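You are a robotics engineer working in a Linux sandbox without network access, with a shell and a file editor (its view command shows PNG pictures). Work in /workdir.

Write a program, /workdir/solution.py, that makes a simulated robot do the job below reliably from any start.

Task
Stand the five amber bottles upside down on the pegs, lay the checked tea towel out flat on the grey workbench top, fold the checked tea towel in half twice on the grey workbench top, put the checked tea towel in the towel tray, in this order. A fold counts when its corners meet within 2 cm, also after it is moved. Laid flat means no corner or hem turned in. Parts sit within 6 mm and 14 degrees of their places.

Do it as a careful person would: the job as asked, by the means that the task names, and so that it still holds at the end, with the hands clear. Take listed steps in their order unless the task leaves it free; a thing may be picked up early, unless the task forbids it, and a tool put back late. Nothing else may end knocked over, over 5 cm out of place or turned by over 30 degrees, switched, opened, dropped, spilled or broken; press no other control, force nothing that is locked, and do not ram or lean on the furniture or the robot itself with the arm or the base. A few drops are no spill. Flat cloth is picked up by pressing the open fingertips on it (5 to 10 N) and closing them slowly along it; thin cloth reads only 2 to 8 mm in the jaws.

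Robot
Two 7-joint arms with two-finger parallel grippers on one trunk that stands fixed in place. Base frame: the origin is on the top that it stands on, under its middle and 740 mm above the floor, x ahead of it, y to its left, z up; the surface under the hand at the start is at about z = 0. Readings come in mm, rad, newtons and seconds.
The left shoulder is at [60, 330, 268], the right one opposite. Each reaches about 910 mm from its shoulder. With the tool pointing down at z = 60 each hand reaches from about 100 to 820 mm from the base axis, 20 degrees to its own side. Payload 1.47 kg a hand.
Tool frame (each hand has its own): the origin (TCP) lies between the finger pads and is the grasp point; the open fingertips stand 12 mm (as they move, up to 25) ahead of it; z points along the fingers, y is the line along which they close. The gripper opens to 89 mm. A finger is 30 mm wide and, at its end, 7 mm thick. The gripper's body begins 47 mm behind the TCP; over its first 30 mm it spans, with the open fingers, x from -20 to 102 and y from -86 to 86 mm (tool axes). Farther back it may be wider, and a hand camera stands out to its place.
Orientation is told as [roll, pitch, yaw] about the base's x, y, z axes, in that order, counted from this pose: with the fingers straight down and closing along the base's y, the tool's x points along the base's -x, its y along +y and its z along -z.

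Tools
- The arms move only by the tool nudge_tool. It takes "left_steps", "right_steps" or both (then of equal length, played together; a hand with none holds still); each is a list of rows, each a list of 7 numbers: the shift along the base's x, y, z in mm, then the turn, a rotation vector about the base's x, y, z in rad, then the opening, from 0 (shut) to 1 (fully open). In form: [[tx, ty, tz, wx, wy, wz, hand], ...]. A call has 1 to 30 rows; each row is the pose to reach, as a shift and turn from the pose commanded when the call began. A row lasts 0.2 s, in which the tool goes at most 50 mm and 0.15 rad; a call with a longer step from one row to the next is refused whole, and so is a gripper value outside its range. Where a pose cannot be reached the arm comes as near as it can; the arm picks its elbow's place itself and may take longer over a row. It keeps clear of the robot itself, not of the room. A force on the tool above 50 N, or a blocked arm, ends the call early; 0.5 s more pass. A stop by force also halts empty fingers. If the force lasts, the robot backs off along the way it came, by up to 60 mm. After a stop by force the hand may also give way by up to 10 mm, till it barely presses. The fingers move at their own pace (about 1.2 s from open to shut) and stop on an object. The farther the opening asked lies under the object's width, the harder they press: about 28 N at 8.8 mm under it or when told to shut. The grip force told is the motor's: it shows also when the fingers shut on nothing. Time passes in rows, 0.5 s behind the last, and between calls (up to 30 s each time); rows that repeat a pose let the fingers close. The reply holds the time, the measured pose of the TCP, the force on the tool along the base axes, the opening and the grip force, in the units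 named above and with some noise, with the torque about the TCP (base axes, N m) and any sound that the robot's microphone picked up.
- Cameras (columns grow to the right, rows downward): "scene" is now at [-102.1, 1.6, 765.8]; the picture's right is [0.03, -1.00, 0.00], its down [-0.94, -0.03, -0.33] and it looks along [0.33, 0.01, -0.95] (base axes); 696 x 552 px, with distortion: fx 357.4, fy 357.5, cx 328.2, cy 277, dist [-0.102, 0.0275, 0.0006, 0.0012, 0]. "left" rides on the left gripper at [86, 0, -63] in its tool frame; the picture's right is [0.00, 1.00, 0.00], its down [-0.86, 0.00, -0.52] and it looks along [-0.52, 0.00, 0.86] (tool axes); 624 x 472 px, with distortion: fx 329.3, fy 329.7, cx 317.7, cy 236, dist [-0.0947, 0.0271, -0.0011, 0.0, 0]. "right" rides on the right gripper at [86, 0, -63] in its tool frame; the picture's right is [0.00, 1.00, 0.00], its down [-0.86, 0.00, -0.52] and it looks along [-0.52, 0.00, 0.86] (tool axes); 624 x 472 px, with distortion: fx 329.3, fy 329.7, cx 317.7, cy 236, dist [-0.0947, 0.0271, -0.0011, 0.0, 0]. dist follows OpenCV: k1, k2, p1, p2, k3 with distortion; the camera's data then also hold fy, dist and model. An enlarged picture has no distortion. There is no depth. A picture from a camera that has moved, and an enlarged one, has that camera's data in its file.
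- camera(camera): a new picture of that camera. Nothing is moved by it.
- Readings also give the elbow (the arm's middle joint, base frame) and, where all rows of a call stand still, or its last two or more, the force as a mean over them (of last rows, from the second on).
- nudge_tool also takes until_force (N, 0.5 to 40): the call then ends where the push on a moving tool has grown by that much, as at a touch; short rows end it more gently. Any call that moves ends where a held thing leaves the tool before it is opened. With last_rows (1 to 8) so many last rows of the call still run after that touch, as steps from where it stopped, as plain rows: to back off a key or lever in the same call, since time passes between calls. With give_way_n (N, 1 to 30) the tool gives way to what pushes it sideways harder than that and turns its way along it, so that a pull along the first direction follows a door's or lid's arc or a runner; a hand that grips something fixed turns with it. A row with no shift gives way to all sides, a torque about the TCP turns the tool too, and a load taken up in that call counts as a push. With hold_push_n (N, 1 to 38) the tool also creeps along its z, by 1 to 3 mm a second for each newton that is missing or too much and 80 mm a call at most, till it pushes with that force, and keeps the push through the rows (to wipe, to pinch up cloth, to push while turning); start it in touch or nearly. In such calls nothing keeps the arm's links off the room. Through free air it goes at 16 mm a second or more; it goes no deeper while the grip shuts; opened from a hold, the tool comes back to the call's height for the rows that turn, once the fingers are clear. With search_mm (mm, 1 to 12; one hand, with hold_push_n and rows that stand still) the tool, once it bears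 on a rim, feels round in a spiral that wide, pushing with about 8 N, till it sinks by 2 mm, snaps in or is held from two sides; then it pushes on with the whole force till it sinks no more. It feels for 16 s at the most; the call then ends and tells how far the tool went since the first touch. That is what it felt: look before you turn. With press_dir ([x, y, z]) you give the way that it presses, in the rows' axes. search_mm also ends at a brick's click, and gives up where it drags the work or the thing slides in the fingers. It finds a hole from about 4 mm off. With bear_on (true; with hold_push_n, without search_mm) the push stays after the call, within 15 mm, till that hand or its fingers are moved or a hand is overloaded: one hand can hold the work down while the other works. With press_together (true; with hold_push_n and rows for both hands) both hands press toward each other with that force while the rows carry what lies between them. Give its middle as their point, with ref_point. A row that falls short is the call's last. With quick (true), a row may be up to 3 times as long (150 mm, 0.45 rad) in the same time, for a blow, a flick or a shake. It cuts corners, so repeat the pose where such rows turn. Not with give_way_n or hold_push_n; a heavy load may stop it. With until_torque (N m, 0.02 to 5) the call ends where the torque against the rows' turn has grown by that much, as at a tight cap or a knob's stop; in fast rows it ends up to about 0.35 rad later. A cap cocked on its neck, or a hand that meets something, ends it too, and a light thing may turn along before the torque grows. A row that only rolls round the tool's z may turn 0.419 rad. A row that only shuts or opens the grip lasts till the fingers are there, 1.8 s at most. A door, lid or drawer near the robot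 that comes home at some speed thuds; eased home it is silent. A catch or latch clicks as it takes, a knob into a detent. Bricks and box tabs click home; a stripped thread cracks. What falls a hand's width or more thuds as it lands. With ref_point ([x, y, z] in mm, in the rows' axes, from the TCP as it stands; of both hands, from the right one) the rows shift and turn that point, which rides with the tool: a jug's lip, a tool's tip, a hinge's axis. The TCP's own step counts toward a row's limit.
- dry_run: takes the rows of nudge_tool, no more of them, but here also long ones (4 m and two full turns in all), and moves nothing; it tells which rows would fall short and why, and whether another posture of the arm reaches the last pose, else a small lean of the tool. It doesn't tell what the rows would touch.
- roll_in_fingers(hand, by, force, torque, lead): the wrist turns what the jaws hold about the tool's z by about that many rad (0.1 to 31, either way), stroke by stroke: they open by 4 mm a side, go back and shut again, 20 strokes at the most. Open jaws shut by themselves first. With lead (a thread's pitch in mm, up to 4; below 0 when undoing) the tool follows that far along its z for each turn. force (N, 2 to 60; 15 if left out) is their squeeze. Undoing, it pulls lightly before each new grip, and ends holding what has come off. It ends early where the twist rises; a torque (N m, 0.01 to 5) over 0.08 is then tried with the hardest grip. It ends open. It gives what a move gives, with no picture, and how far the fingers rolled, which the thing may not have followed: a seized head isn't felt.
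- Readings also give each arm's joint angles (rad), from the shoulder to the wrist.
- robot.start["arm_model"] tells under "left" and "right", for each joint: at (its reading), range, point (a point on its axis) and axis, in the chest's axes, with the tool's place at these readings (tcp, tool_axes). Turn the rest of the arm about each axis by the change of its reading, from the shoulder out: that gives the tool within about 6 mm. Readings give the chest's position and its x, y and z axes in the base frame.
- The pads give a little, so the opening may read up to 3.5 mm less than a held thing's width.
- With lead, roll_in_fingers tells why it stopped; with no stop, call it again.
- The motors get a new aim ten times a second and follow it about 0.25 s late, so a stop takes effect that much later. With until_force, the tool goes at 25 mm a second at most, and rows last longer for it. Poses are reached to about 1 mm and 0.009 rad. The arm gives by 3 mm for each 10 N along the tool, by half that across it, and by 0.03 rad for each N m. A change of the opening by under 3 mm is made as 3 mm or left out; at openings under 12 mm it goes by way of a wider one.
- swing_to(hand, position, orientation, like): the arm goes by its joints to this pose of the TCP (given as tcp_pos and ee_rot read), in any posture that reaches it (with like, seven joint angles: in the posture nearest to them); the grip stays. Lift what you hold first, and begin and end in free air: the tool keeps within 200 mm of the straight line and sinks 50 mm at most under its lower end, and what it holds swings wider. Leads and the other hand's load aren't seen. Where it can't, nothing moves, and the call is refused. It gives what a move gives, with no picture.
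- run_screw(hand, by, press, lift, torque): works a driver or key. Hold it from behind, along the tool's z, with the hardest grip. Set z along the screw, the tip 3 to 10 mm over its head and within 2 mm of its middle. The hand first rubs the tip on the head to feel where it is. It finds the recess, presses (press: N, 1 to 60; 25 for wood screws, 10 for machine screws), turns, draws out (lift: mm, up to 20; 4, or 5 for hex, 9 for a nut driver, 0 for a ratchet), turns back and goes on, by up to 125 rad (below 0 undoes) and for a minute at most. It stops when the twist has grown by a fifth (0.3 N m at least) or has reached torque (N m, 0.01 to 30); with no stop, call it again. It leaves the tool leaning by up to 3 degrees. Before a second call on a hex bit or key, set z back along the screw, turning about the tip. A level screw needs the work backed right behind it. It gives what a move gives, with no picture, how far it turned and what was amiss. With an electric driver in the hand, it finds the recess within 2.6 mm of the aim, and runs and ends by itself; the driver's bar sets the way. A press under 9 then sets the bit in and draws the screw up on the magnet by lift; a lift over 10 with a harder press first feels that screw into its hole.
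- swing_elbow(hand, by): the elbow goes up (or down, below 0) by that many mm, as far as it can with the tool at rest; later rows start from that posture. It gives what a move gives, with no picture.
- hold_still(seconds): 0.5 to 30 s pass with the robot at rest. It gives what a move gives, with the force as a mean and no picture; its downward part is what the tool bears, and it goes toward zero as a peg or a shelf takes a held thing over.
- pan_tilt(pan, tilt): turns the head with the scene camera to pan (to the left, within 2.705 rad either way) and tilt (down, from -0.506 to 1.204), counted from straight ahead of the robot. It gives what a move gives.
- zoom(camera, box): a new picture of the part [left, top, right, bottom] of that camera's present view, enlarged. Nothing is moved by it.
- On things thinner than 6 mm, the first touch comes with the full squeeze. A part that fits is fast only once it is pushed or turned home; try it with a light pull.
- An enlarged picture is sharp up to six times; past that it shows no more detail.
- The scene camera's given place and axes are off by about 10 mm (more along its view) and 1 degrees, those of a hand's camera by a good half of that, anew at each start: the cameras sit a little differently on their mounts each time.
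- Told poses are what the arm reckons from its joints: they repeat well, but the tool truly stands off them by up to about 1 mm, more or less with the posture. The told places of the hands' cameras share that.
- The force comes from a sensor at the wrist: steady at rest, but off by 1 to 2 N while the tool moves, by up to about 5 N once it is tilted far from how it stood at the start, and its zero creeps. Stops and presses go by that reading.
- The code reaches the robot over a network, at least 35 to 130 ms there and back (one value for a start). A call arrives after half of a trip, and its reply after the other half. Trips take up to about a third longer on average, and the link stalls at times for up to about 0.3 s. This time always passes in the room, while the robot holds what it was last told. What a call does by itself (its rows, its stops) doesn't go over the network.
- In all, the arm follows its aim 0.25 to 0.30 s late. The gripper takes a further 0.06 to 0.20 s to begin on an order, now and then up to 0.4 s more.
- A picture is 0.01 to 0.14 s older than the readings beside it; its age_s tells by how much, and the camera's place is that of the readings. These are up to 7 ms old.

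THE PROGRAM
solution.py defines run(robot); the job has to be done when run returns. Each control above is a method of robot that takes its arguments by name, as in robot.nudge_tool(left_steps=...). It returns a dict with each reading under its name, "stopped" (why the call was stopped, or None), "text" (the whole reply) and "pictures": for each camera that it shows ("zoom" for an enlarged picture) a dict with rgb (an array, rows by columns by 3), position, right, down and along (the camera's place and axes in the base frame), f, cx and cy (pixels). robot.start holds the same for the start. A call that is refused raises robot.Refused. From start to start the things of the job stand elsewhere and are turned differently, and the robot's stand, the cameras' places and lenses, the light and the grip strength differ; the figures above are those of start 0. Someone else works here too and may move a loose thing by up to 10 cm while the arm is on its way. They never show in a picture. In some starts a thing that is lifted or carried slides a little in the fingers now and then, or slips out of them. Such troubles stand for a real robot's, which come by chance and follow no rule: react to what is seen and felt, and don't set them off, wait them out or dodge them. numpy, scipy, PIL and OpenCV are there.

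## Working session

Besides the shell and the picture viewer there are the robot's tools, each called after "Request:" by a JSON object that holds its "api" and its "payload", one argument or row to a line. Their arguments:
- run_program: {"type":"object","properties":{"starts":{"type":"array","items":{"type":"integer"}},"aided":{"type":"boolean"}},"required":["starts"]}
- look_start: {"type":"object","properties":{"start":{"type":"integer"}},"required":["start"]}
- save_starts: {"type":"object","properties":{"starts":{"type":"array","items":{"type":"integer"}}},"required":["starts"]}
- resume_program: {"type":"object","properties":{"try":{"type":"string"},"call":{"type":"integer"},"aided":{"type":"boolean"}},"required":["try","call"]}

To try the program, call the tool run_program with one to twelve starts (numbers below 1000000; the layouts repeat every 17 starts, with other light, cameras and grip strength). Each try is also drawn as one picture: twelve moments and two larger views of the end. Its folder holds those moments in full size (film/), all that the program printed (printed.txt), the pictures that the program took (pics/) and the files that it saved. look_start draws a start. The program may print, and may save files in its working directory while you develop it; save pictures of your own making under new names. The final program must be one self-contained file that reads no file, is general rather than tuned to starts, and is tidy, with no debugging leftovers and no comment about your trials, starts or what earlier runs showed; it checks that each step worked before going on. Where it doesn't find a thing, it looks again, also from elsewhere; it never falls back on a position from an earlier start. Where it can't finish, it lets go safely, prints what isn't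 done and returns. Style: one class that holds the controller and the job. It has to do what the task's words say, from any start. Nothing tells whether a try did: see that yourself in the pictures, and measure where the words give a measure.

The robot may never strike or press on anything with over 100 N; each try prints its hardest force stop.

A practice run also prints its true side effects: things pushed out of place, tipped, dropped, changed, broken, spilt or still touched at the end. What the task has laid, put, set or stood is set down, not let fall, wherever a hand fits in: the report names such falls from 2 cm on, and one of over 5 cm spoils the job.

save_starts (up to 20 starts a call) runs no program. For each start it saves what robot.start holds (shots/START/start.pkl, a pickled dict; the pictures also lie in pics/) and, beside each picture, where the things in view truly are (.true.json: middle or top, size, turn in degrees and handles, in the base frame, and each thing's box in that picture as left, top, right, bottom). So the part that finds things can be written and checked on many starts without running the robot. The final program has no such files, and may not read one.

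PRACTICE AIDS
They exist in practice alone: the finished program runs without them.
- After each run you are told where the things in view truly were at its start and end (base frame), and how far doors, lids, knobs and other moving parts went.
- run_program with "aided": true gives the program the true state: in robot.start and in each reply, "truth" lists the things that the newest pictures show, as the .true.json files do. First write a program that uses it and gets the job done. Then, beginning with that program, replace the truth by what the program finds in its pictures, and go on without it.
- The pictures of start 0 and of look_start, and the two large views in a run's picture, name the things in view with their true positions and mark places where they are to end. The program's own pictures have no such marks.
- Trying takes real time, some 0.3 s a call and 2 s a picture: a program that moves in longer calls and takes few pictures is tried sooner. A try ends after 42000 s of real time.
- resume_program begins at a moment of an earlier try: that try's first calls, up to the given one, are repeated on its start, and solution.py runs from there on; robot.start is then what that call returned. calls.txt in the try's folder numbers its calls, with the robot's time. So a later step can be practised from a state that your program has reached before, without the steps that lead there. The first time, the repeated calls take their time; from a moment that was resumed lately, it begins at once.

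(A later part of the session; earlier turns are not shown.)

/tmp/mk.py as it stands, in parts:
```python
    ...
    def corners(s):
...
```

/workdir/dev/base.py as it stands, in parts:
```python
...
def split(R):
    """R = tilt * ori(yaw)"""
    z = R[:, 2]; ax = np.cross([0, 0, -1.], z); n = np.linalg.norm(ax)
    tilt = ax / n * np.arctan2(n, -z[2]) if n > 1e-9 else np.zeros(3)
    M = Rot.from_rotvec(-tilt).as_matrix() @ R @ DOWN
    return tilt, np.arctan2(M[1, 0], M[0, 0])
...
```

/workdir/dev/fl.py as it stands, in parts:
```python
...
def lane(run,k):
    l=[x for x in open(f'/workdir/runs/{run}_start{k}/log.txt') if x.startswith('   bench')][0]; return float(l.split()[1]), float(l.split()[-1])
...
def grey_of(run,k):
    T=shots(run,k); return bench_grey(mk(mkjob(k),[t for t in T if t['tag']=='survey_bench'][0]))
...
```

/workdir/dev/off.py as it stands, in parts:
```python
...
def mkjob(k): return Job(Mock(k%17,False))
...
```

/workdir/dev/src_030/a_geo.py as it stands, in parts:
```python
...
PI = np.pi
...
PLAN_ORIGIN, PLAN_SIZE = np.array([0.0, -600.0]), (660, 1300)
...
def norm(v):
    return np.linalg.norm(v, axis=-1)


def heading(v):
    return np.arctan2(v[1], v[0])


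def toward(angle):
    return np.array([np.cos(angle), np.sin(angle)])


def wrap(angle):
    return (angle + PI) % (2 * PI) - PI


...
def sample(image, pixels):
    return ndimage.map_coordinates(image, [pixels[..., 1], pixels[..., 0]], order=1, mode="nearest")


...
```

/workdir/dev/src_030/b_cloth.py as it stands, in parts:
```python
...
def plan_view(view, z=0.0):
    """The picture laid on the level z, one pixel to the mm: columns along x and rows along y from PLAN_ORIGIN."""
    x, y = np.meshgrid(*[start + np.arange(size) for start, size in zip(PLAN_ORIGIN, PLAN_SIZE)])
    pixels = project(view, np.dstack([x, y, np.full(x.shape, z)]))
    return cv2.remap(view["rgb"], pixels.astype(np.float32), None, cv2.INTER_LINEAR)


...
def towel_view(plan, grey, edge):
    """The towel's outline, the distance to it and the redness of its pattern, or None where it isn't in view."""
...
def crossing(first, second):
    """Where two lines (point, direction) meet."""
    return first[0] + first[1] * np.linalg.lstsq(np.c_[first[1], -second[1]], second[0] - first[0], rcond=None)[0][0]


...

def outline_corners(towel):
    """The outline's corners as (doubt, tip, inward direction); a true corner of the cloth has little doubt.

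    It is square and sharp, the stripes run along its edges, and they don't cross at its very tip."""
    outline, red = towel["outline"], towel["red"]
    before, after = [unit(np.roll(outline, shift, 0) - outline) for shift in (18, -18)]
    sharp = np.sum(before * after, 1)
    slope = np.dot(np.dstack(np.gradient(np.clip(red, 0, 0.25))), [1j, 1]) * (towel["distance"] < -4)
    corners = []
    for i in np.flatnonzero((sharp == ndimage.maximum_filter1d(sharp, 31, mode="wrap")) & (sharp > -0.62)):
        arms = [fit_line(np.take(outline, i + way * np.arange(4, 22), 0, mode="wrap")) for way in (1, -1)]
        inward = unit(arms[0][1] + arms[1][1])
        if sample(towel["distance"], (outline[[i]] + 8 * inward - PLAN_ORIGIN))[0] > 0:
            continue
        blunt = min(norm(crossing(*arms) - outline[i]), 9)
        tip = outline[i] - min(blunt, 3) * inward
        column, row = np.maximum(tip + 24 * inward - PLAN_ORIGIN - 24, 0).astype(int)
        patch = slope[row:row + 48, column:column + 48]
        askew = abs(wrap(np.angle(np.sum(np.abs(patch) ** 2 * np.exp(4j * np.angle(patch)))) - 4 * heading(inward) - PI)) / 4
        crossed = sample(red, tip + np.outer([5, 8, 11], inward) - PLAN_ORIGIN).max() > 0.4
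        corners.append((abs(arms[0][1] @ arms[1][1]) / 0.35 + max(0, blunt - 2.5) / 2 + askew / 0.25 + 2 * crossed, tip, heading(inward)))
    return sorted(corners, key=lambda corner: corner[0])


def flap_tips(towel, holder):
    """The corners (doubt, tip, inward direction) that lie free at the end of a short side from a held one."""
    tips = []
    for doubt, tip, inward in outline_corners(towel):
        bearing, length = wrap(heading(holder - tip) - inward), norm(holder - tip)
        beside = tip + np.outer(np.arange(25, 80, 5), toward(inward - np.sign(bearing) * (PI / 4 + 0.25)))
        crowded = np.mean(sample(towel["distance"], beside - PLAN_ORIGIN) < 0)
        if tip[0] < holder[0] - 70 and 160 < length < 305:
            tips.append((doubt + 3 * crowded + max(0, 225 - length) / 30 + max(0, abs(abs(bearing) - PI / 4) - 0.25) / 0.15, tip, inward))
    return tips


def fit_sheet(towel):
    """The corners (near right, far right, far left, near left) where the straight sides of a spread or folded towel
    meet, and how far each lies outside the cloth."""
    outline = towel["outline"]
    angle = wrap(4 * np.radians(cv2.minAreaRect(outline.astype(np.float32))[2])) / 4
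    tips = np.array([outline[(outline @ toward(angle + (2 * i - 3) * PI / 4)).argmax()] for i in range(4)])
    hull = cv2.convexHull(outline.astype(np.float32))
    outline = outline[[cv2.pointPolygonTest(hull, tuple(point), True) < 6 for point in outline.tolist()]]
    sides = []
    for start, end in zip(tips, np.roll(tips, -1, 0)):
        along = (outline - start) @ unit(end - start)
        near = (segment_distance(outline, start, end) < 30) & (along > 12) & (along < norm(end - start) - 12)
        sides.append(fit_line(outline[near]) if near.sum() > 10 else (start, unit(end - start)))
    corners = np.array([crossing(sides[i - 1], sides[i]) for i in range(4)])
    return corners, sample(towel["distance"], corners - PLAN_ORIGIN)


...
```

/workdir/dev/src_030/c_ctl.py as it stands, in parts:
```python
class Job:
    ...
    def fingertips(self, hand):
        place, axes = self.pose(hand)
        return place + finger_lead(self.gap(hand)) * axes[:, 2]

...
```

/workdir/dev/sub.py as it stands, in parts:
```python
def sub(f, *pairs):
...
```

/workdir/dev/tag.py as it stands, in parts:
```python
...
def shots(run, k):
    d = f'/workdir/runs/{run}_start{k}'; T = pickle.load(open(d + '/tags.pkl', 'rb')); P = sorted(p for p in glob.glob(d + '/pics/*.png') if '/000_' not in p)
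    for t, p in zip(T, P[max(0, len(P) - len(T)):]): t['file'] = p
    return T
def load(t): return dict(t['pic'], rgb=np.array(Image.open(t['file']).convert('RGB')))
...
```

```bash
cd /workdir && cat dev/lays.py | head -30; python3 dev/lays.py 030 74 82 71 2>&1 | cut -c1-260 | head -60
```

```text
"""lays.py run starts: flap tips in each lay, the holders' distance to true corners, and what came of it"""
exec(open('/workdir/dev/fl.py').read().split('\nif __name__')[0])
run=sys.argv[1]
for k in map(int,sys.argv[2:]):
    T=shots(run,k); g=grey_of(run,k); e,y=lane(run,k); L=open(f'/workdir/runs/{run}_start{k}/log.txt').read().split('\n')
    for i,l in enumerate(L):
        if not l.startswith('   lay'): continue
        n=int([x for x in L[:i] if x.startswith('#')][-1].split()[0][1:]); t=[t for t in T if t['n']==n][0]
        D=[x for x in L[:i] if x.startswith('   diagonal')][-1].split()[1]
        nxt=[]
        for x in L[i+1:]:
            if x.startswith('   diagonal'): break
            if x.startswith(('   pinch','   short','   STATE','   TROUBLE')): nxt.append(x.split()[0][0]+x.split()[1][:3])
            if x.startswith('   STATE'): break
        j=mkjob(k); v=mk(j,t); tw=towel_view(plan_view(v),g,e); c=truth(t); out=[]
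        for h in HANDS:
            f=j.fingertips(h); tips=flap_tips(tw,f[:2]); b=min(tips,key=lambda t:t[0]) if tips else None
            out.append('%s off%3d %s'%(h[0],norm(c-f).min(),'d%.1f len%3d y%4d'%(b[0],norm(b[1]-f[:2]),b[1][1]-y) if b else '                 '))
        print(k,n,'D'+D[:3],*out,*nxt)
74 69 D454 l off  8 d1.3 len197 y 137 r off 22 d1.9 len189 y -54 prig s176 S0
74 109 D504 l off  2                   r off 27                   prig
74 125 D473 l off  2                   r off 23                   plef
74 141 D453 l off  6 d5.2 len174 y 191 r off 22                   prig
74 157 D455 l off  6                   r off 18                   plef
74 173 D468 l off  4 d2.9 len199 y 161 r off 19                   prig s191 S0
82 55 D390 l off  2                   r off 90                   prig
82 71 D405 l off  2                   r off 82                   plef
82 87 D389 l off 38 d6.5 len215 y  18 r off 77                   prig
82 103 D448 l off 56                   r off 10 d1.5 len206 y-103 plef Tthe S0
82 142 D372 l off  9 d0.4 len215 y 105 r off 70                   prig s189 S1
71 55 D401 l off  1 d1.1 len209 y 131 r off 28                   prig
71 71 D483 l off  1 d0.7 len220 y 140 r off 15 d1.4 len195 y -77 prig Tthe S0
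71 138 D425 l off  6                   r off 21                   prig
71 154 D432 l off  6 d2.4 len177 y 106 r off 28 d1.3 len295 y 106 plef s299 S0
71 195 D387 l off  5 d3.8 len167 y  83 r off 44 d1.6 len247 y  83 plef s231 S0
```

```bash
cd /workdir && python3 dev/fl.py 030 4 c 74:69,109,125,141,157,173 82:55,71,87 72:55 83:71 71:138
```

```text
(no output)
```

View /tmp/a.png

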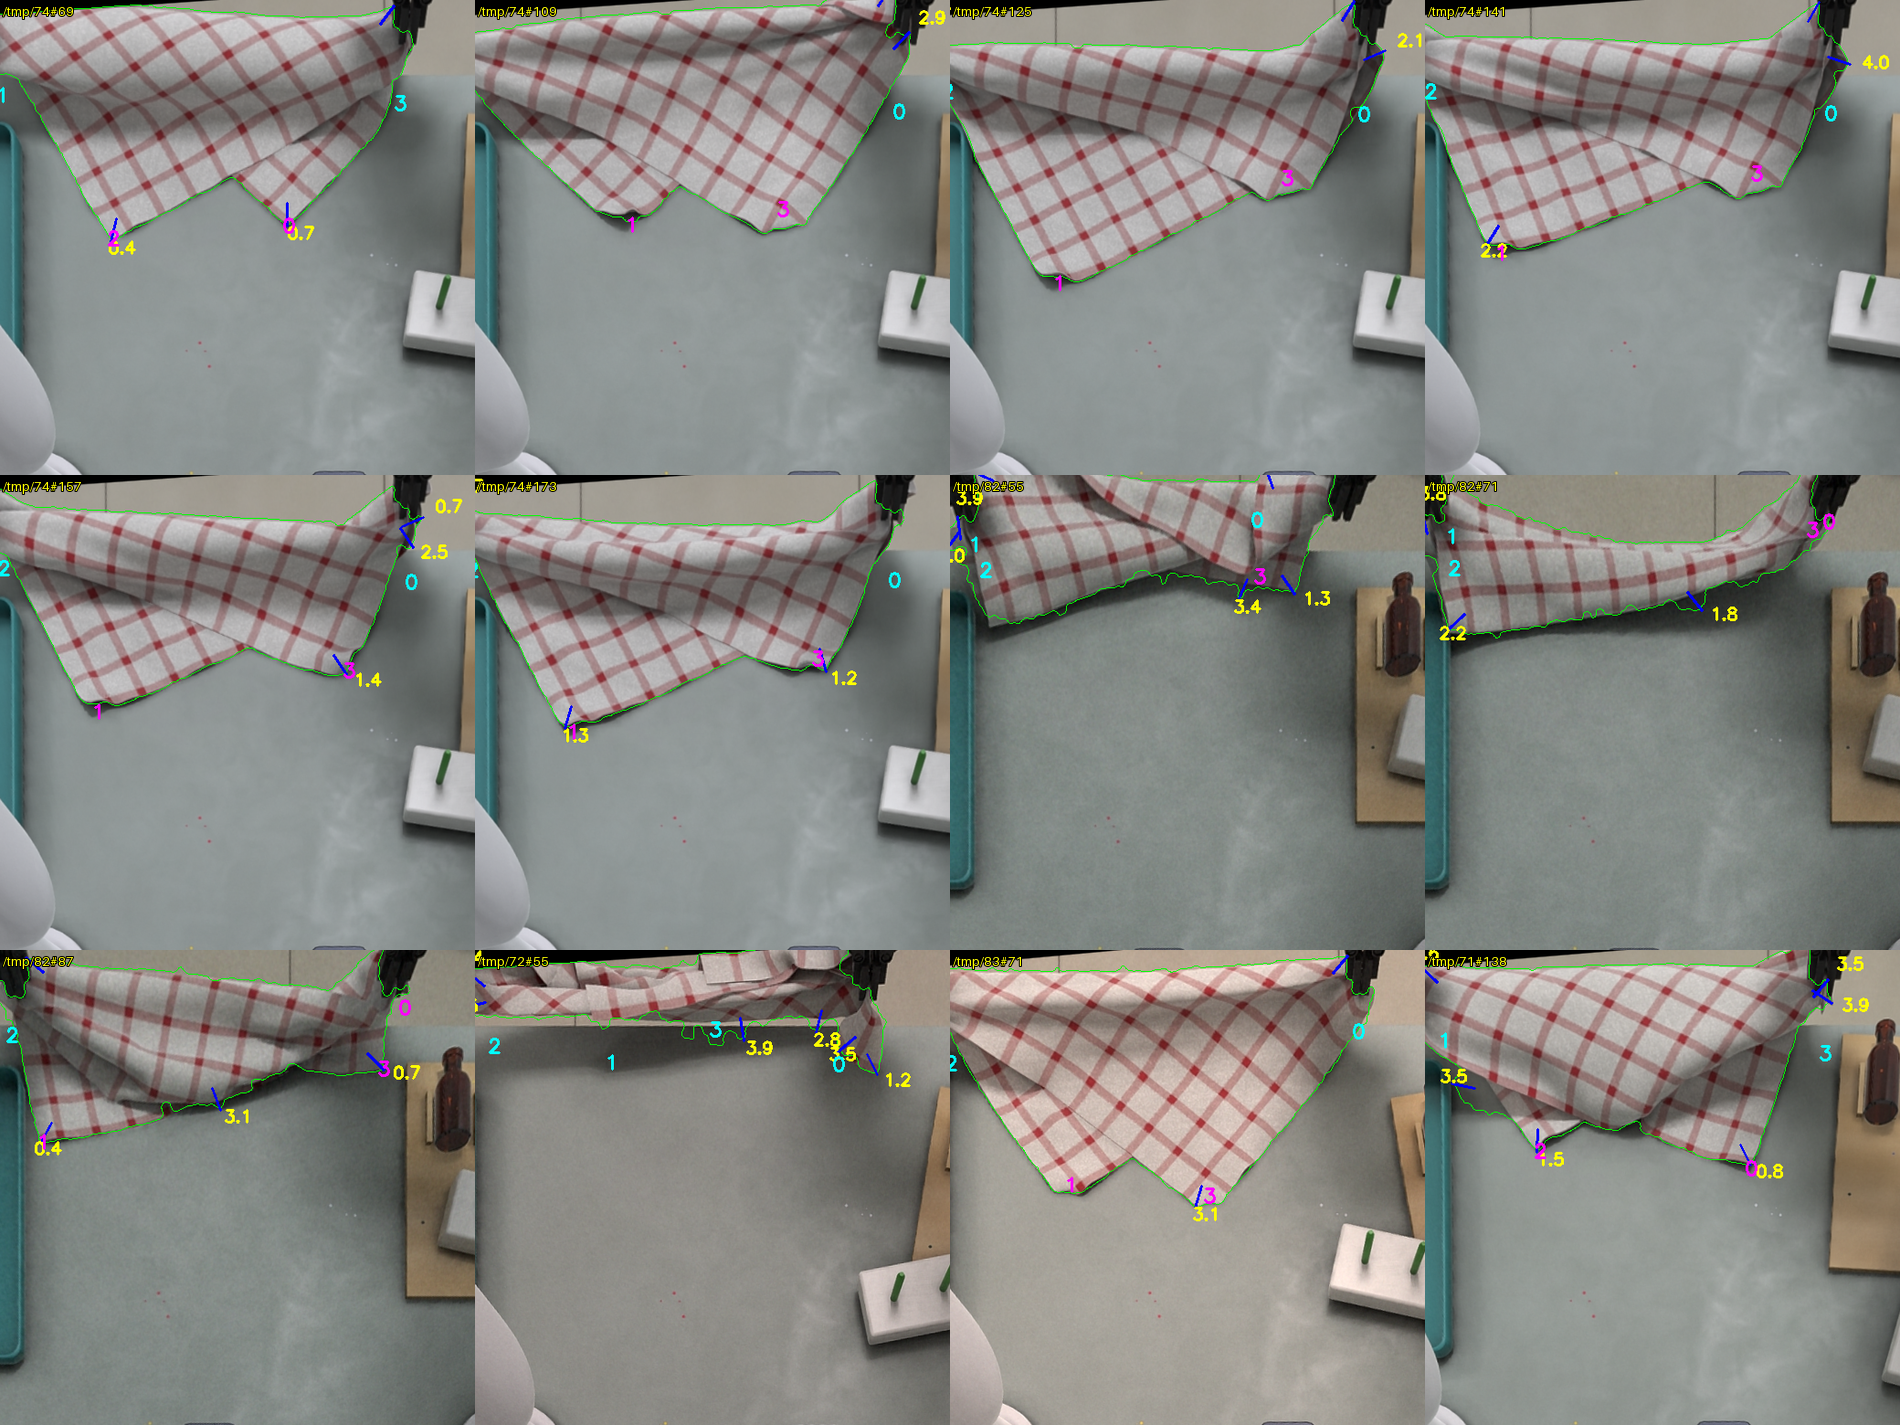

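```bash
cd /workdir && cat > /tmp/e.py <<'EOF'
exec(open('/workdir/dev/sub.py').read())
sub('b_cloth.py',
'def outline_corners(towel):', 'def outline_corners(towel, size=18):',
'for shift in (18, -18)]', 'for shift in (size, -size)]',
'i + way * np.arange(4, 22), 0, mode="wrap")', 'i + way * np.arange(size // 2 - 5, size * 5 // 4), 0, mode="wrap")',
('def flap_tips(', 'def fit_sheet('), '''def flap_tips(towel, holder):
    """The corners (doubt, tip, inward direction), also curled ones, that lie free at the end of a short side from a held one."""
    tips = []
    for doubt, tip, inward in outline_corners(towel) + [(doubt + 0.6, *corner) for doubt, *corner in outline_corners(towel, 50)]:
        bearing, length = wrap(heading(holder - tip) - inward), norm(holder - tip)
        beside = tip + np.outer(np.arange(25, 80, 5), toward(inward - np.sign(bearing) * (PI / 4 + 0.25)))
        crowded = np.mean(sample(towel["distance"], beside - PLAN_ORIGIN) < 0)
        if tip[0] < holder[0] - 70 and 160 < length < 275:
            tips.append((doubt + 3 * crowded + max(0, 225 - length) / 30 + max(0, abs(abs(bearing) - PI / 4) - 0.25) / 0.15, tip, inward))
    return tips


''')
EOF
python3 /tmp/e.py && ./build.sh x4 && python3 dev/lays.py 030 68 69 70 71 72 73 74 75 76 77 82 83 2>&1 | cut -c1-160
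```

```text
68 59 D418 l off 13 d0.5 len246 y 111 r off  8                   prig s257 S1
69 63 D505 l off  3 d0.7 len227 y 141 r off 14 d4.4 len228 y -30 prig s223 S1
70 63 D484 l off  4 d0.7 len244 y 124 r off 13                   prig s256 S1
71 55 D401 l off  1 d1.1 len209 y 131 r off 28                   prig
71 71 D483 l off  1 d0.7 len220 y 140 r off 15 d1.4 len195 y -77 prig Tthe S0
71 138 D425 l off  6                   r off 21                   prig
71 154 D432 l off  6 d2.4 len177 y 106 r off 28 d2.5 len166 y -88 plef s299 S0
71 195 D387 l off  5 d3.8 len167 y  83 r off 44 d1.6 len247 y  83 plef s231 S0
72 55 D424 l off  3                   r off 46                   prig
72 71 D497 l off  3 d0.5 len250 y 140 r off 61                   prig s259 S2
73 55 D370 l off 10 d0.6 len237 y 158 r off 77                   prig s217 S1
74 69 D454 l off  8 d1.3 len197 y 137 r off 22 d1.9 len189 y -54 prig s176 S0
74 109 D504 l off  2 d8.0 len241 y  83 r off 27                   prig
74 125 D473 l off  2 d6.0 len225 y 158 r off 23                   plef
74 141 D453 l off  6 d5.2 len174 y 191 r off 22                   prig
74 157 D455 l off  6 d8.7 len172 y 165 r off 18                   plef
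74 173 D468 l off  4 d2.9 len199 y 161 r off 19                   prig s191 S0
75 55 D380 l off 12 d0.9 len208 y 156 r off 89                   prig
75 71 D489 l off 13 d0.3 len246 y 142 r off  8 d3.5 len181 y -60 prig s222 S1
76 55 D400 l off  3 d0.7 len234 y 104 r off  7                   prig
76 73 D504 l off  2 d0.6 len241 y 129 r off  4 d5.0 len201 y -63 prig s250 S1
77 45 D410 l off 18 d1.7 len195 y 139 r off 21                   prig
77 61 D468 l off 18 d0.9 len211 y 114 r off 10 d4.5 len228 y -27 prig s236 S0
77 101 D448 l off 10 d0.4 len237 y 113 r off 14 d2.4 len189 y -53 prig
77 119 D476 l off 11 d1.9 len226 y 151 r off 10 d4.6 len170 y -59 prig s219 S1
82 55 D390 l off  2                   r off 90                   prig
82 71 D405 l off  2                   r off 82                   plef
82 87 D389 l off 38 d6.5 len215 y  18 r off 77                   prig
82 103 D448 l off 56                   r off 10 d1.5 len206 y-103 plef Tthe S0
82 142 D372 l off  9 d0.4 len215 y 105 r off 70                   prig s189 S1
83 55 D390 l off 26 d0.8 len213 y 147 r off 19                   prig
83 71 D463 l off 26 d7.1 len200 y 141 r off 19 d4.2 len247 y -11 plef
83 87 D475 l off 23 d1.4 len195 y 136 r off 20 d4.2 len241 y -28 prig s250 S1
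```

```bash
cd /workdir && cat > /tmp/t.py <<'EOF'
import sys; sys.argv=['x']
exec(open('/workdir/dev/fl.py').read().split('\nif __name__')[0])
import inspect
src=open('/workdir/src/b_cloth.py').read()
a=src.index('def outline_corners'); b=src.index('def fit_sheet')
code=src[a:b].replace('        corners.append((abs(', '        if size>20 and tip[0]<450: print("      ",tip.round(),"sq %.1f blunt %.1f askew %.1f crossed %d"%(abs(arms[0][1] @ arms[1][1]) / 0.35, norm(crossing(*arms) - outline[i]), askew/0.25, crossed))\n        corners.append((abs(')
code=code.replace('            tips.append((', '            print("    tip",tip.round(),"d %.1f crowded %.1f len %d bearing %.1f"%(doubt,3*crowded,length,max(0, abs(abs(bearing) - PI / 4) - 0.25) / 0.15))\n            tips.append((')
G=dict(globals()); exec(code,G)
for k,ns in ((74,(109,125,141,157)),(83,(71,))):
    T=shots('030',k); g=grey_of('030',k); e,y=lane('030',k)
    for n in ns:
        t=[t for t in T if t['n']==n][0]; j=mkjob(k); v=mk(j,t); tw=towel_view(plan_view(v),g,e); print(k,n)
        G['flap_tips'](tw,j.fingertips('left')[:2])
EOF
python3 /tmp/t.py
```

```text
74 109
       [374. 195.] sq 0.9 blunt 8.2 askew 0.6 crossed 0
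    tip [374. 195.] d 5.0 crowded 3.0 len 241 bearing 0.0
74 125
       [315. 270.] sq 1.2 blunt 6.2 askew 1.0 crossed 0
    tip [315. 270.] d 4.6 crowded 1.4 len 225 bearing 0.0
74 141
       [350. 301.] sq 0.9 blunt 7.3 askew 0.8 crossed 0
    tip [351. 303.] d 2.2 crowded 1.4 len 174 bearing 0.0
    tip [350. 301.] d 4.7 crowded 1.4 len 176 bearing 0.0
74 157
       [400.  -9.] sq 0.8 blunt 6.7 askew 0.6 crossed 0
       [367. 276.] sq 0.7 blunt 8.9 askew 0.8 crossed 0
    tip [367. 276.] d 5.3 crowded 1.6 len 172 bearing 0.0
83 71
       [338.  77.] sq 0.2 blunt 15.8 askew 0.0 crossed 0
       [335.  99.] sq 0.2 blunt 15.9 askew 0.2 crossed 0
       [351. 253.] sq 0.3 blunt 13.4 askew 0.3 crossed 0
    tip [351. 253.] d 4.4 crowded 1.9 len 200 bearing 0.0
```

```bash
cd /workdir && cat > /tmp/t.py <<'EOF'
import pickle,glob,numpy as np,re
for d in sorted(glob.glob('/workdir/runs/0[23]*_start*')):
    try: T=pickle.load(open(d+'/tags.pkl','rb'))
    except Exception as e: continue
    last={}; out=[]
    for t in T:
        for th in t['truth'] or []:
            n=th['name']
            if 'checked' in n: continue
            p=th.get('centre', th.get('top'))
            if p is None: continue
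            p=np.array(p[:2],float)
            if n in last and np.linalg.norm(p-last[n][0])>15 and not ('bottle' in n and np.linalg.norm(p-last[n][0])>105): out.append('%s #%d-%d(%s) %d'%(n[:18],last[n][1],t['n'],t['tag'],np.linalg.norm(p-last[n][0])))
            last[n]=(p,t['n'])
    if out: print(d[-12:],out[:6])
EOF
python3 /tmp/t.py | cut -c1-260 | tail -45
```

```text
/024_start15 ['amber bottle #3-3(calibrate_head) 54', 'amber bottle #3-3(calibrate_head) 52', 'amber bottle #3-3(calibrate_head) 51', 'amber bottle #3-3(calibrate_head) 48', 'amber bottle #5-5(calibrate_head) 54', 'amber bottle #5-5(calibrate_head) 52']
s/024_start2 ['amber bottle #3-3(calibrate_head) 55', 'amber bottle #3-3(calibrate_head) 51', 'amber bottle #3-3(calibrate_head) 52', 'amber bottle #3-3(calibrate_head) 48', 'amber bottle #5-5(calibrate_head) 55', 'amber bottle #5-5(calibrate_head) 51']
s/024_start3 ['amber bottle #3-3(calibrate_head) 55', 'amber bottle #3-3(calibrate_head) 52', 'amber bottle #3-3(calibrate_head) 52', 'amber bottle #3-3(calibrate_head) 49', 'amber bottle #5-5(calibrate_head) 55', 'amber bottle #5-5(calibrate_head) 52']
s/024_start4 ['amber bottle #3-3(calibrate_head) 54', 'amber bottle #3-3(calibrate_head) 52', 'amber bottle #3-3(calibrate_head) 51', 'amber bottle #3-3(calibrate_head) 48', 'amber bottle #5-5(calibrate_head) 54', 'amber bottle #5-5(calibrate_head) 52']
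s/024_start5 ['amber bottle #3-3(calibrate_head) 55', 'amber bottle #3-3(calibrate_head) 52', 'amber bottle #3-3(calibrate_head) 52', 'amber bottle #3-3(calibrate_head) 49', 'amber bottle #5-5(calibrate_head) 55', 'amber bottle #5-5(calibrate_head) 52']
s/024_start6 ['amber bottle #3-3(calibrate_head) 55', 'amber bottle #3-3(calibrate_head) 52', 'amber bottle #3-3(calibrate_head) 52', 'amber bottle #3-3(calibrate_head) 49', 'amber bottle #5-5(calibrate_head) 55', 'amber bottle #5-5(calibrate_head) 52']
s/024_start8 ['amber bottle #3-3(calibrate_head) 55', 'amber bottle #3-3(calibrate_head) 52', 'amber bottle #3-3(calibrate_head) 52', 'amber bottle #3-3(calibrate_head) 49', 'amber bottle #5-5(calibrate_head) 55', 'amber bottle #5-5(calibrate_head) 52']
s/024_start9 ['amber bottle #3-3(calibrate_head) 55', 'amber bottle #3-3(calibrate_head) 52', 'amber bottle #3-3(calibrate_head) 52', 'amber bottle #3-3(calibrate_head) 49', 'amber bottle #5-5(calibrate_head) 55', 'amber bottle #5-5(calibrate_head) 52']
/025_start34 ['amber bottle #3-3(calibrate_head) 55', 'amber bottle #3-3(calibrate_head) 52', 'amber bottle #3-3(calibrate_head) 52', 'amber bottle #3-3(calibrate_head) 49', 'amber bottle #5-5(calibrate_head) 55', 'amber bottle #5-5(calibrate_head) 52']
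/025_start35 ['amber bottle #3-3(calibrate_head) 55', 'amber bottle #3-3(calibrate_head) 52', 'amber bottle #3-3(calibrate_head) 52', 'amber bottle #3-3(calibrate_head) 49', 'amber bottle #5-5(calibrate_head) 55', 'amber bottle #5-5(calibrate_head) 52']
/025_start36 ['amber bottle #3-3(calibrate_head) 54', 'amber bottle #3-3(calibrate_head) 51', 'amber bottle #3-3(calibrate_head) 52', 'amber bottle #3-3(calibrate_head) 48', 'amber bottle #5-5(calibrate_head) 54', 'amber bottle #5-5(calibrate_head) 51']
/025_start37 ['amber bottle #3-3(calibrate_head) 55', 'amber bottle #3-3(calibrate_head) 52', 'amber bottle #3-3(calibrate_head) 52', 'amber bottle #3-3(calibrate_head) 49', 'amber bottle #5-5(calibrate_head) 55', 'amber bottle #5-5(calibrate_head) 52']
/025_start38 ['amber bottle #3-3(calibrate_head) 54', 'amber bottle #3-3(calibrate_head) 52', 'amber bottle #3-3(calibrate_head) 51', 'amber bottle #3-3(calibrate_head) 48', 'amber bottle #5-5(calibrate_head) 54', 'amber bottle #5-5(calibrate_head) 52']
/025_start39 ['amber bottle #3-3(calibrate_head) 55', 'amber bottle #3-3(calibrate_head) 52', 'amber bottle #3-3(calibrate_head) 52', 'amber bottle #3-3(calibrate_head) 49', 'amber bottle #5-5(calibrate_head) 55', 'amber bottle #5-5(calibrate_head) 52']
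/025_start40 ['amber bottle #3-3(calibrate_head) 55', 'amber bottle #3-3(calibrate_head) 52', 'amber bottle #3-3(calibrate_head) 52', 'amber bottle #3-3(calibrate_head) 49', 'amber bottle #5-5(calibrate_head) 55', 'amber bottle #5-5(calibrate_head) 52']
/025_start42 ['amber bottle #3-3(calibrate_head) 55', 'amber bottle #3-3(calibrate_head) 52', 'amber bottle #3-3(calibrate_head) 52', 'amber bottle #3-3(calibrate_head) 49', 'amber bottle #5-5(calibrate_head) 55', 'amber bottle #5-5(calibrate_head) 52']
/025_start43 ['amber bottle #3-3(calibrate_head) 55', 'amber bottle #3-3(calibrate_head) 52', 'amber bottle #3-3(calibrate_head) 52', 'amber bottle #3-3(calibrate_head) 49', 'amber bottle #5-5(calibrate_head) 55', 'amber bottle #5-5(calibrate_head) 52']
/025_start45 ['amber bottle #3-3(calibrate_head) 55', 'amber bottle #3-3(calibrate_head) 51', 'amber bottle #3-3(calibrate_head) 52', 'amber bottle #3-3(calibrate_head) 49', 'amber bottle #5-5(calibrate_head) 55', 'amber bottle #5-5(calibrate_head) 51']
/025_start47 ['amber bottle #3-3(calibrate_head) 54', 'amber bottle #3-3(calibrate_head) 52', 'amber bottle #3-3(calibrate_head) 51', 'amber bottle #3-3(calibrate_head) 49', 'amber bottle #5-5(calibrate_head) 54', 'amber bottle #5-5(calibrate_head) 52']
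/025_start49 ['amber bottle #3-3(calibrate_head) 54', 'amber bottle #3-3(calibrate_head) 52', 'amber bottle #3-3(calibrate_head) 51', 'amber bottle #3-3(calibrate_head) 48', 'amber bottle #5-5(calibrate_head) 54', 'amber bottle #5-5(calibrate_head) 52']
/028_start13 ['amber bottle #3-3(calibrate_head) 54', 'amber bottle #3-3(calibrate_head) 52', 'amber bottle #3-3(calibrate_head) 51', 'amber bottle #3-3(calibrate_head) 49', 'amber bottle #5-5(calibrate_head) 54', 'amber bottle #5-5(calibrate_head) 52']
/029_start51 ['amber bottle #3-3(calibrate_head) 55', 'amber bottle #3-3(calibrate_head) 52', 'amber bottle #3-3(calibrate_head) 52', 'amber bottle #3-3(calibrate_head) 49', 'amber bottle #5-5(calibrate_head) 55', 'amber bottle #5-5(calibrate_head) 52']
/029_start52 ['amber bottle #3-3(calibrate_head) 55', 'amber bottle #3-3(calibrate_head) 52', 'amber bottle #3-3(calibrate_head) 52', 'amber bottle #3-3(calibrate_head) 49', 'amber bottle #5-5(calibrate_head) 55', 'amber bottle #5-5(calibrate_head) 52']
/029_start53 ['amber bottle #3-3(calibrate_head) 55', 'amber bottle #3-3(calibrate_head) 51', 'amber bottle #3-3(calibrate_head) 52', 'amber bottle #3-3(calibrate_head) 48', 'amber bottle #5-5(calibrate_head) 55', 'amber bottle #5-5(calibrate_head) 51']
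/029_start54 ['amber bottle #3-3(calibrate_head) 55', 'amber bottle #3-3(calibrate_head) 52', 'amber bottle #3-3(calibrate_head) 52', 'amber bottle #3-3(calibrate_head) 49', 'amber bottle #5-5(calibrate_head) 55', 'amber bottle #5-5(calibrate_head) 52']
/029_start55 ['amber bottle #3-3(calibrate_head) 54', 'amber bottle #3-3(calibrate_head) 52', 'amber bottle #3-3(calibrate_head) 51', 'amber bottle #3-3(calibrate_head) 48', 'amber bottle #5-5(calibrate_head) 54', 'amber bottle #5-5(calibrate_head) 52']
/029_start57 ['amber bottle #3-3(calibrate_head) 55', 'amber bottle #3-3(calibrate_head) 52', 'amber bottle #3-3(calibrate_head) 52', 'amber bottle #3-3(calibrate_head) 49', 'amber bottle #5-5(calibrate_head) 55', 'amber bottle #5-5(calibrate_head) 52']
/029_start59 ['amber bottle #3-3(calibrate_head) 55', 'amber bottle #3-3(calibrate_head) 52', 'amber bottle #3-3(calibrate_head) 52', 'amber bottle #3-3(calibrate_head) 49', 'amber bottle #5-5(calibrate_head) 55', 'amber bottle #5-5(calibrate_head) 52']
/029_start61 ['amber bottle #3-3(calibrate_head) 55', 'amber bottle #3-3(calibrate_head) 52', 'amber bottle #3-3(calibrate_head) 52', 'amber bottle #3-3(calibrate_head) 49', 'amber bottle #5-5(calibrate_head) 55', 'amber bottle #5-5(calibrate_head) 52']
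/029_start62 ['amber bottle #3-3(calibrate_head) 55', 'amber bottle #3-3(calibrate_head) 51', 'amber bottle #3-3(calibrate_head) 51', 'amber bottle #3-3(calibrate_head) 49', 'amber bottle #5-5(calibrate_head) 55', 'amber bottle #5-5(calibrate_head) 51']
/029_start63 ['amber bottle #3-3(calibrate_head) 55', 'amber bottle #3-3(calibrate_head) 52', 'amber bottle #3-3(calibrate_head) 52', 'amber bottle #3-3(calibrate_head) 49', 'amber bottle #5-5(calibrate_head) 55', 'amber bottle #5-5(calibrate_head) 52']
/029_start64 ['amber bottle #3-3(calibrate_head) 54', 'amber bottle #3-3(calibrate_head) 52', 'amber bottle #3-3(calibrate_head) 51', 'amber bottle #3-3(calibrate_head) 49', 'amber bottle #5-5(calibrate_head) 54', 'amber bottle #5-5(calibrate_head) 52']
/029_start66 ['amber bottle #3-3(calibrate_head) 55', 'amber bottle #3-3(calibrate_head) 51', 'amber bottle #3-3(calibrate_head) 51', 'amber bottle #3-3(calibrate_head) 48', 'amber bottle #5-5(calibrate_head) 55', 'amber bottle #5-5(calibrate_head) 51']
/030_start68 ['amber bottle #3-3(calibrate_head) 55', 'amber bottle #3-3(calibrate_head) 52', 'amber bottle #3-3(calibrate_head) 52', 'amber bottle #3-3(calibrate_head) 49', 'amber bottle #5-5(calibrate_head) 55', 'amber bottle #5-5(calibrate_head) 52']
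/030_start69 ['amber bottle #3-3(calibrate_head) 55', 'amber bottle #3-3(calibrate_head) 52', 'amber bottle #3-3(calibrate_head) 52', 'amber bottle #3-3(calibrate_head) 49', 'amber bottle #5-5(calibrate_head) 55', 'amber bottle #5-5(calibrate_head) 52']
/030_start70 ['amber bottle #3-3(calibrate_head) 55', 'amber bottle #3-3(calibrate_head) 51', 'amber bottle #3-3(calibrate_head) 52', 'amber bottle #3-3(calibrate_head) 48', 'amber bottle #5-5(calibrate_head) 55', 'amber bottle #5-5(calibrate_head) 51']
/030_start71 ['amber bottle #3-3(calibrate_head) 55', 'amber bottle #3-3(calibrate_head) 52', 'amber bottle #3-3(calibrate_head) 52', 'amber bottle #3-3(calibrate_head) 49', 'amber bottle #5-5(calibrate_head) 55', 'amber bottle #5-5(calibrate_head) 52']
/030_start72 ['amber bottle #3-3(calibrate_head) 54', 'amber bottle #3-3(calibrate_head) 52', 'amber bottle #3-3(calibrate_head) 51', 'amber bottle #3-3(calibrate_head) 48', 'amber bottle #5-5(calibrate_head) 54', 'amber bottle #5-5(calibrate_head) 52']
/030_start73 ['amber bottle #3-3(calibrate_head) 55', 'amber bottle #3-3(calibrate_head) 52', 'amber bottle #3-3(calibrate_head) 52', 'amber bottle #3-3(calibrate_head) 49', 'amber bottle #5-5(calibrate_head) 55', 'amber bottle #5-5(calibrate_head) 52']
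/030_start74 ['amber bottle #3-3(calibrate_head) 55', 'amber bottle #3-3(calibrate_head) 52', 'amber bottle #3-3(calibrate_head) 52', 'amber bottle #3-3(calibrate_head) 49', 'amber bottle #5-5(calibrate_head) 55', 'amber bottle #5-5(calibrate_head) 52']
/030_start75 ['amber bottle #3-3(calibrate_head) 55', 'amber bottle #3-3(calibrate_head) 52', 'amber bottle #3-3(calibrate_head) 52', 'amber bottle #3-3(calibrate_head) 48', 'amber bottle #5-5(calibrate_head) 55', 'amber bottle #5-5(calibrate_head) 52']
/030_start76 ['amber bottle #3-3(calibrate_head) 55', 'amber bottle #3-3(calibrate_head) 52', 'amber bottle #3-3(calibrate_head) 52', 'amber bottle #3-3(calibrate_head) 49', 'amber bottle #5-5(calibrate_head) 55', 'amber bottle #5-5(calibrate_head) 52']
/030_start77 ['amber bottle #3-3(calibrate_head) 55', 'amber bottle #3-3(calibrate_head) 52', 'amber bottle #3-3(calibrate_head) 52', 'amber bottle #3-3(calibrate_head) 49', 'amber bottle #5-5(calibrate_head) 55', 'amber bottle #5-5(calibrate_head) 52']
/030_start82 ['amber bottle #3-3(calibrate_head) 55', 'amber bottle #3-3(calibrate_head) 52', 'amber bottle #3-3(calibrate_head) 52', 'amber bottle #3-3(calibrate_head) 49', 'amber bottle #5-5(calibrate_head) 55', 'amber bottle #5-5(calibrate_head) 52']
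/030_start83 ['amber bottle #3-3(calibrate_head) 54', 'amber bottle #3-3(calibrate_head) 52', 'amber bottle #3-3(calibrate_head) 51', 'amber bottle #3-3(calibrate_head) 48', 'amber bottle #5-5(calibrate_head) 54', 'amber bottle #5-5(calibrate_head) 52']
```

```bash
cd /workdir && cat > /tmp/t.py <<'EOF'
import pickle,glob,numpy as np,re
for d in sorted(glob.glob('/workdir/runs/0[123]*_start*')):
    try: T=pickle.load(open(d+'/tags.pkl','rb'))
    except Exception as e: continue
    seen={}; out=[]
    for t in T:
        for th in t.get('truth') or []:
            n=th['name']
            p=th.get('centre', th.get('top'))
            if 'checked' in n or p is None or ('bottle' in n and p[2]>45): continue
            p=np.array(p[:2],float); S=seen.setdefault(n,[])
            dist=min([np.linalg.norm(p-q) for q in S],default=0)
            if dist>20 and (len(S)>=5 or 'bottle' not in n and t['n']>3): out.append('%s#%d(%s)%d'%(n[:10],t['n'],t['tag'][:8],dist))
            if not S or dist>20: S.append(p)
    if out: print(d[-11:],out[:3])
EOF
python3 /tmp/t.py | cut -c1-150 | tail -30
```

```text
/024_start2 ['towel tray#31(find_tra)39']
/024_start4 ['towel tray#31(find_tra)35']
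/024_start6 ['towel tray#31(find_tra)71']
025_start35 ['towel tray#178(find_tra)23']
025_start36 ['towel tray#174(find_tra)37']
025_start38 ['towel tray#172(find_tra)35']
025_start40 ['towel tray#267(find_tra)71', 'towel tray#426(see_towe)195']
025_start45 ['amber bott#50(survey_r)12788']
025_start49 ['amber bott#141(find_bot)63']
029_start51 ['towel tray#179(find_tra)54']
029_start52 ['towel tray#177(find_tra)80']
029_start53 ['towel tray#176(find_tra)71']
029_start54 ['towel tray#179(find_tra)21']
029_start55 ['towel tray#177(find_tra)110']
029_start57 ['towel tray#178(find_tra)128', 'towel tray#360(find_tra)45']
029_start59 ['amber bott#41(find_bot)99']
029_start61 ['towel tray#185(find_tra)83']
029_start62 ['towel tray#174(find_tra)68']
029_start63 ['towel tray#177(find_tra)31']
029_start66 ['towel tray#177(find_tra)56']
030_start68 ['towel tray#35(find_tra)55']
030_start69 ['towel tray#35(find_tra)78']
030_start70 ['towel tray#35(find_tra)73']
030_start71 ['towel tray#35(find_tra)20']
030_start72 ['towel tray#35(find_tra)109']
030_start73 ['towel tray#35(find_tra)42']
030_start74 ['towel tray#35(find_tra)131']
030_start75 ['towel tray#35(find_tra)50']
030_start82 ['towel tray#35(find_tra)43']
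030_start83 ['towel tray#35(find_tra)57']
```

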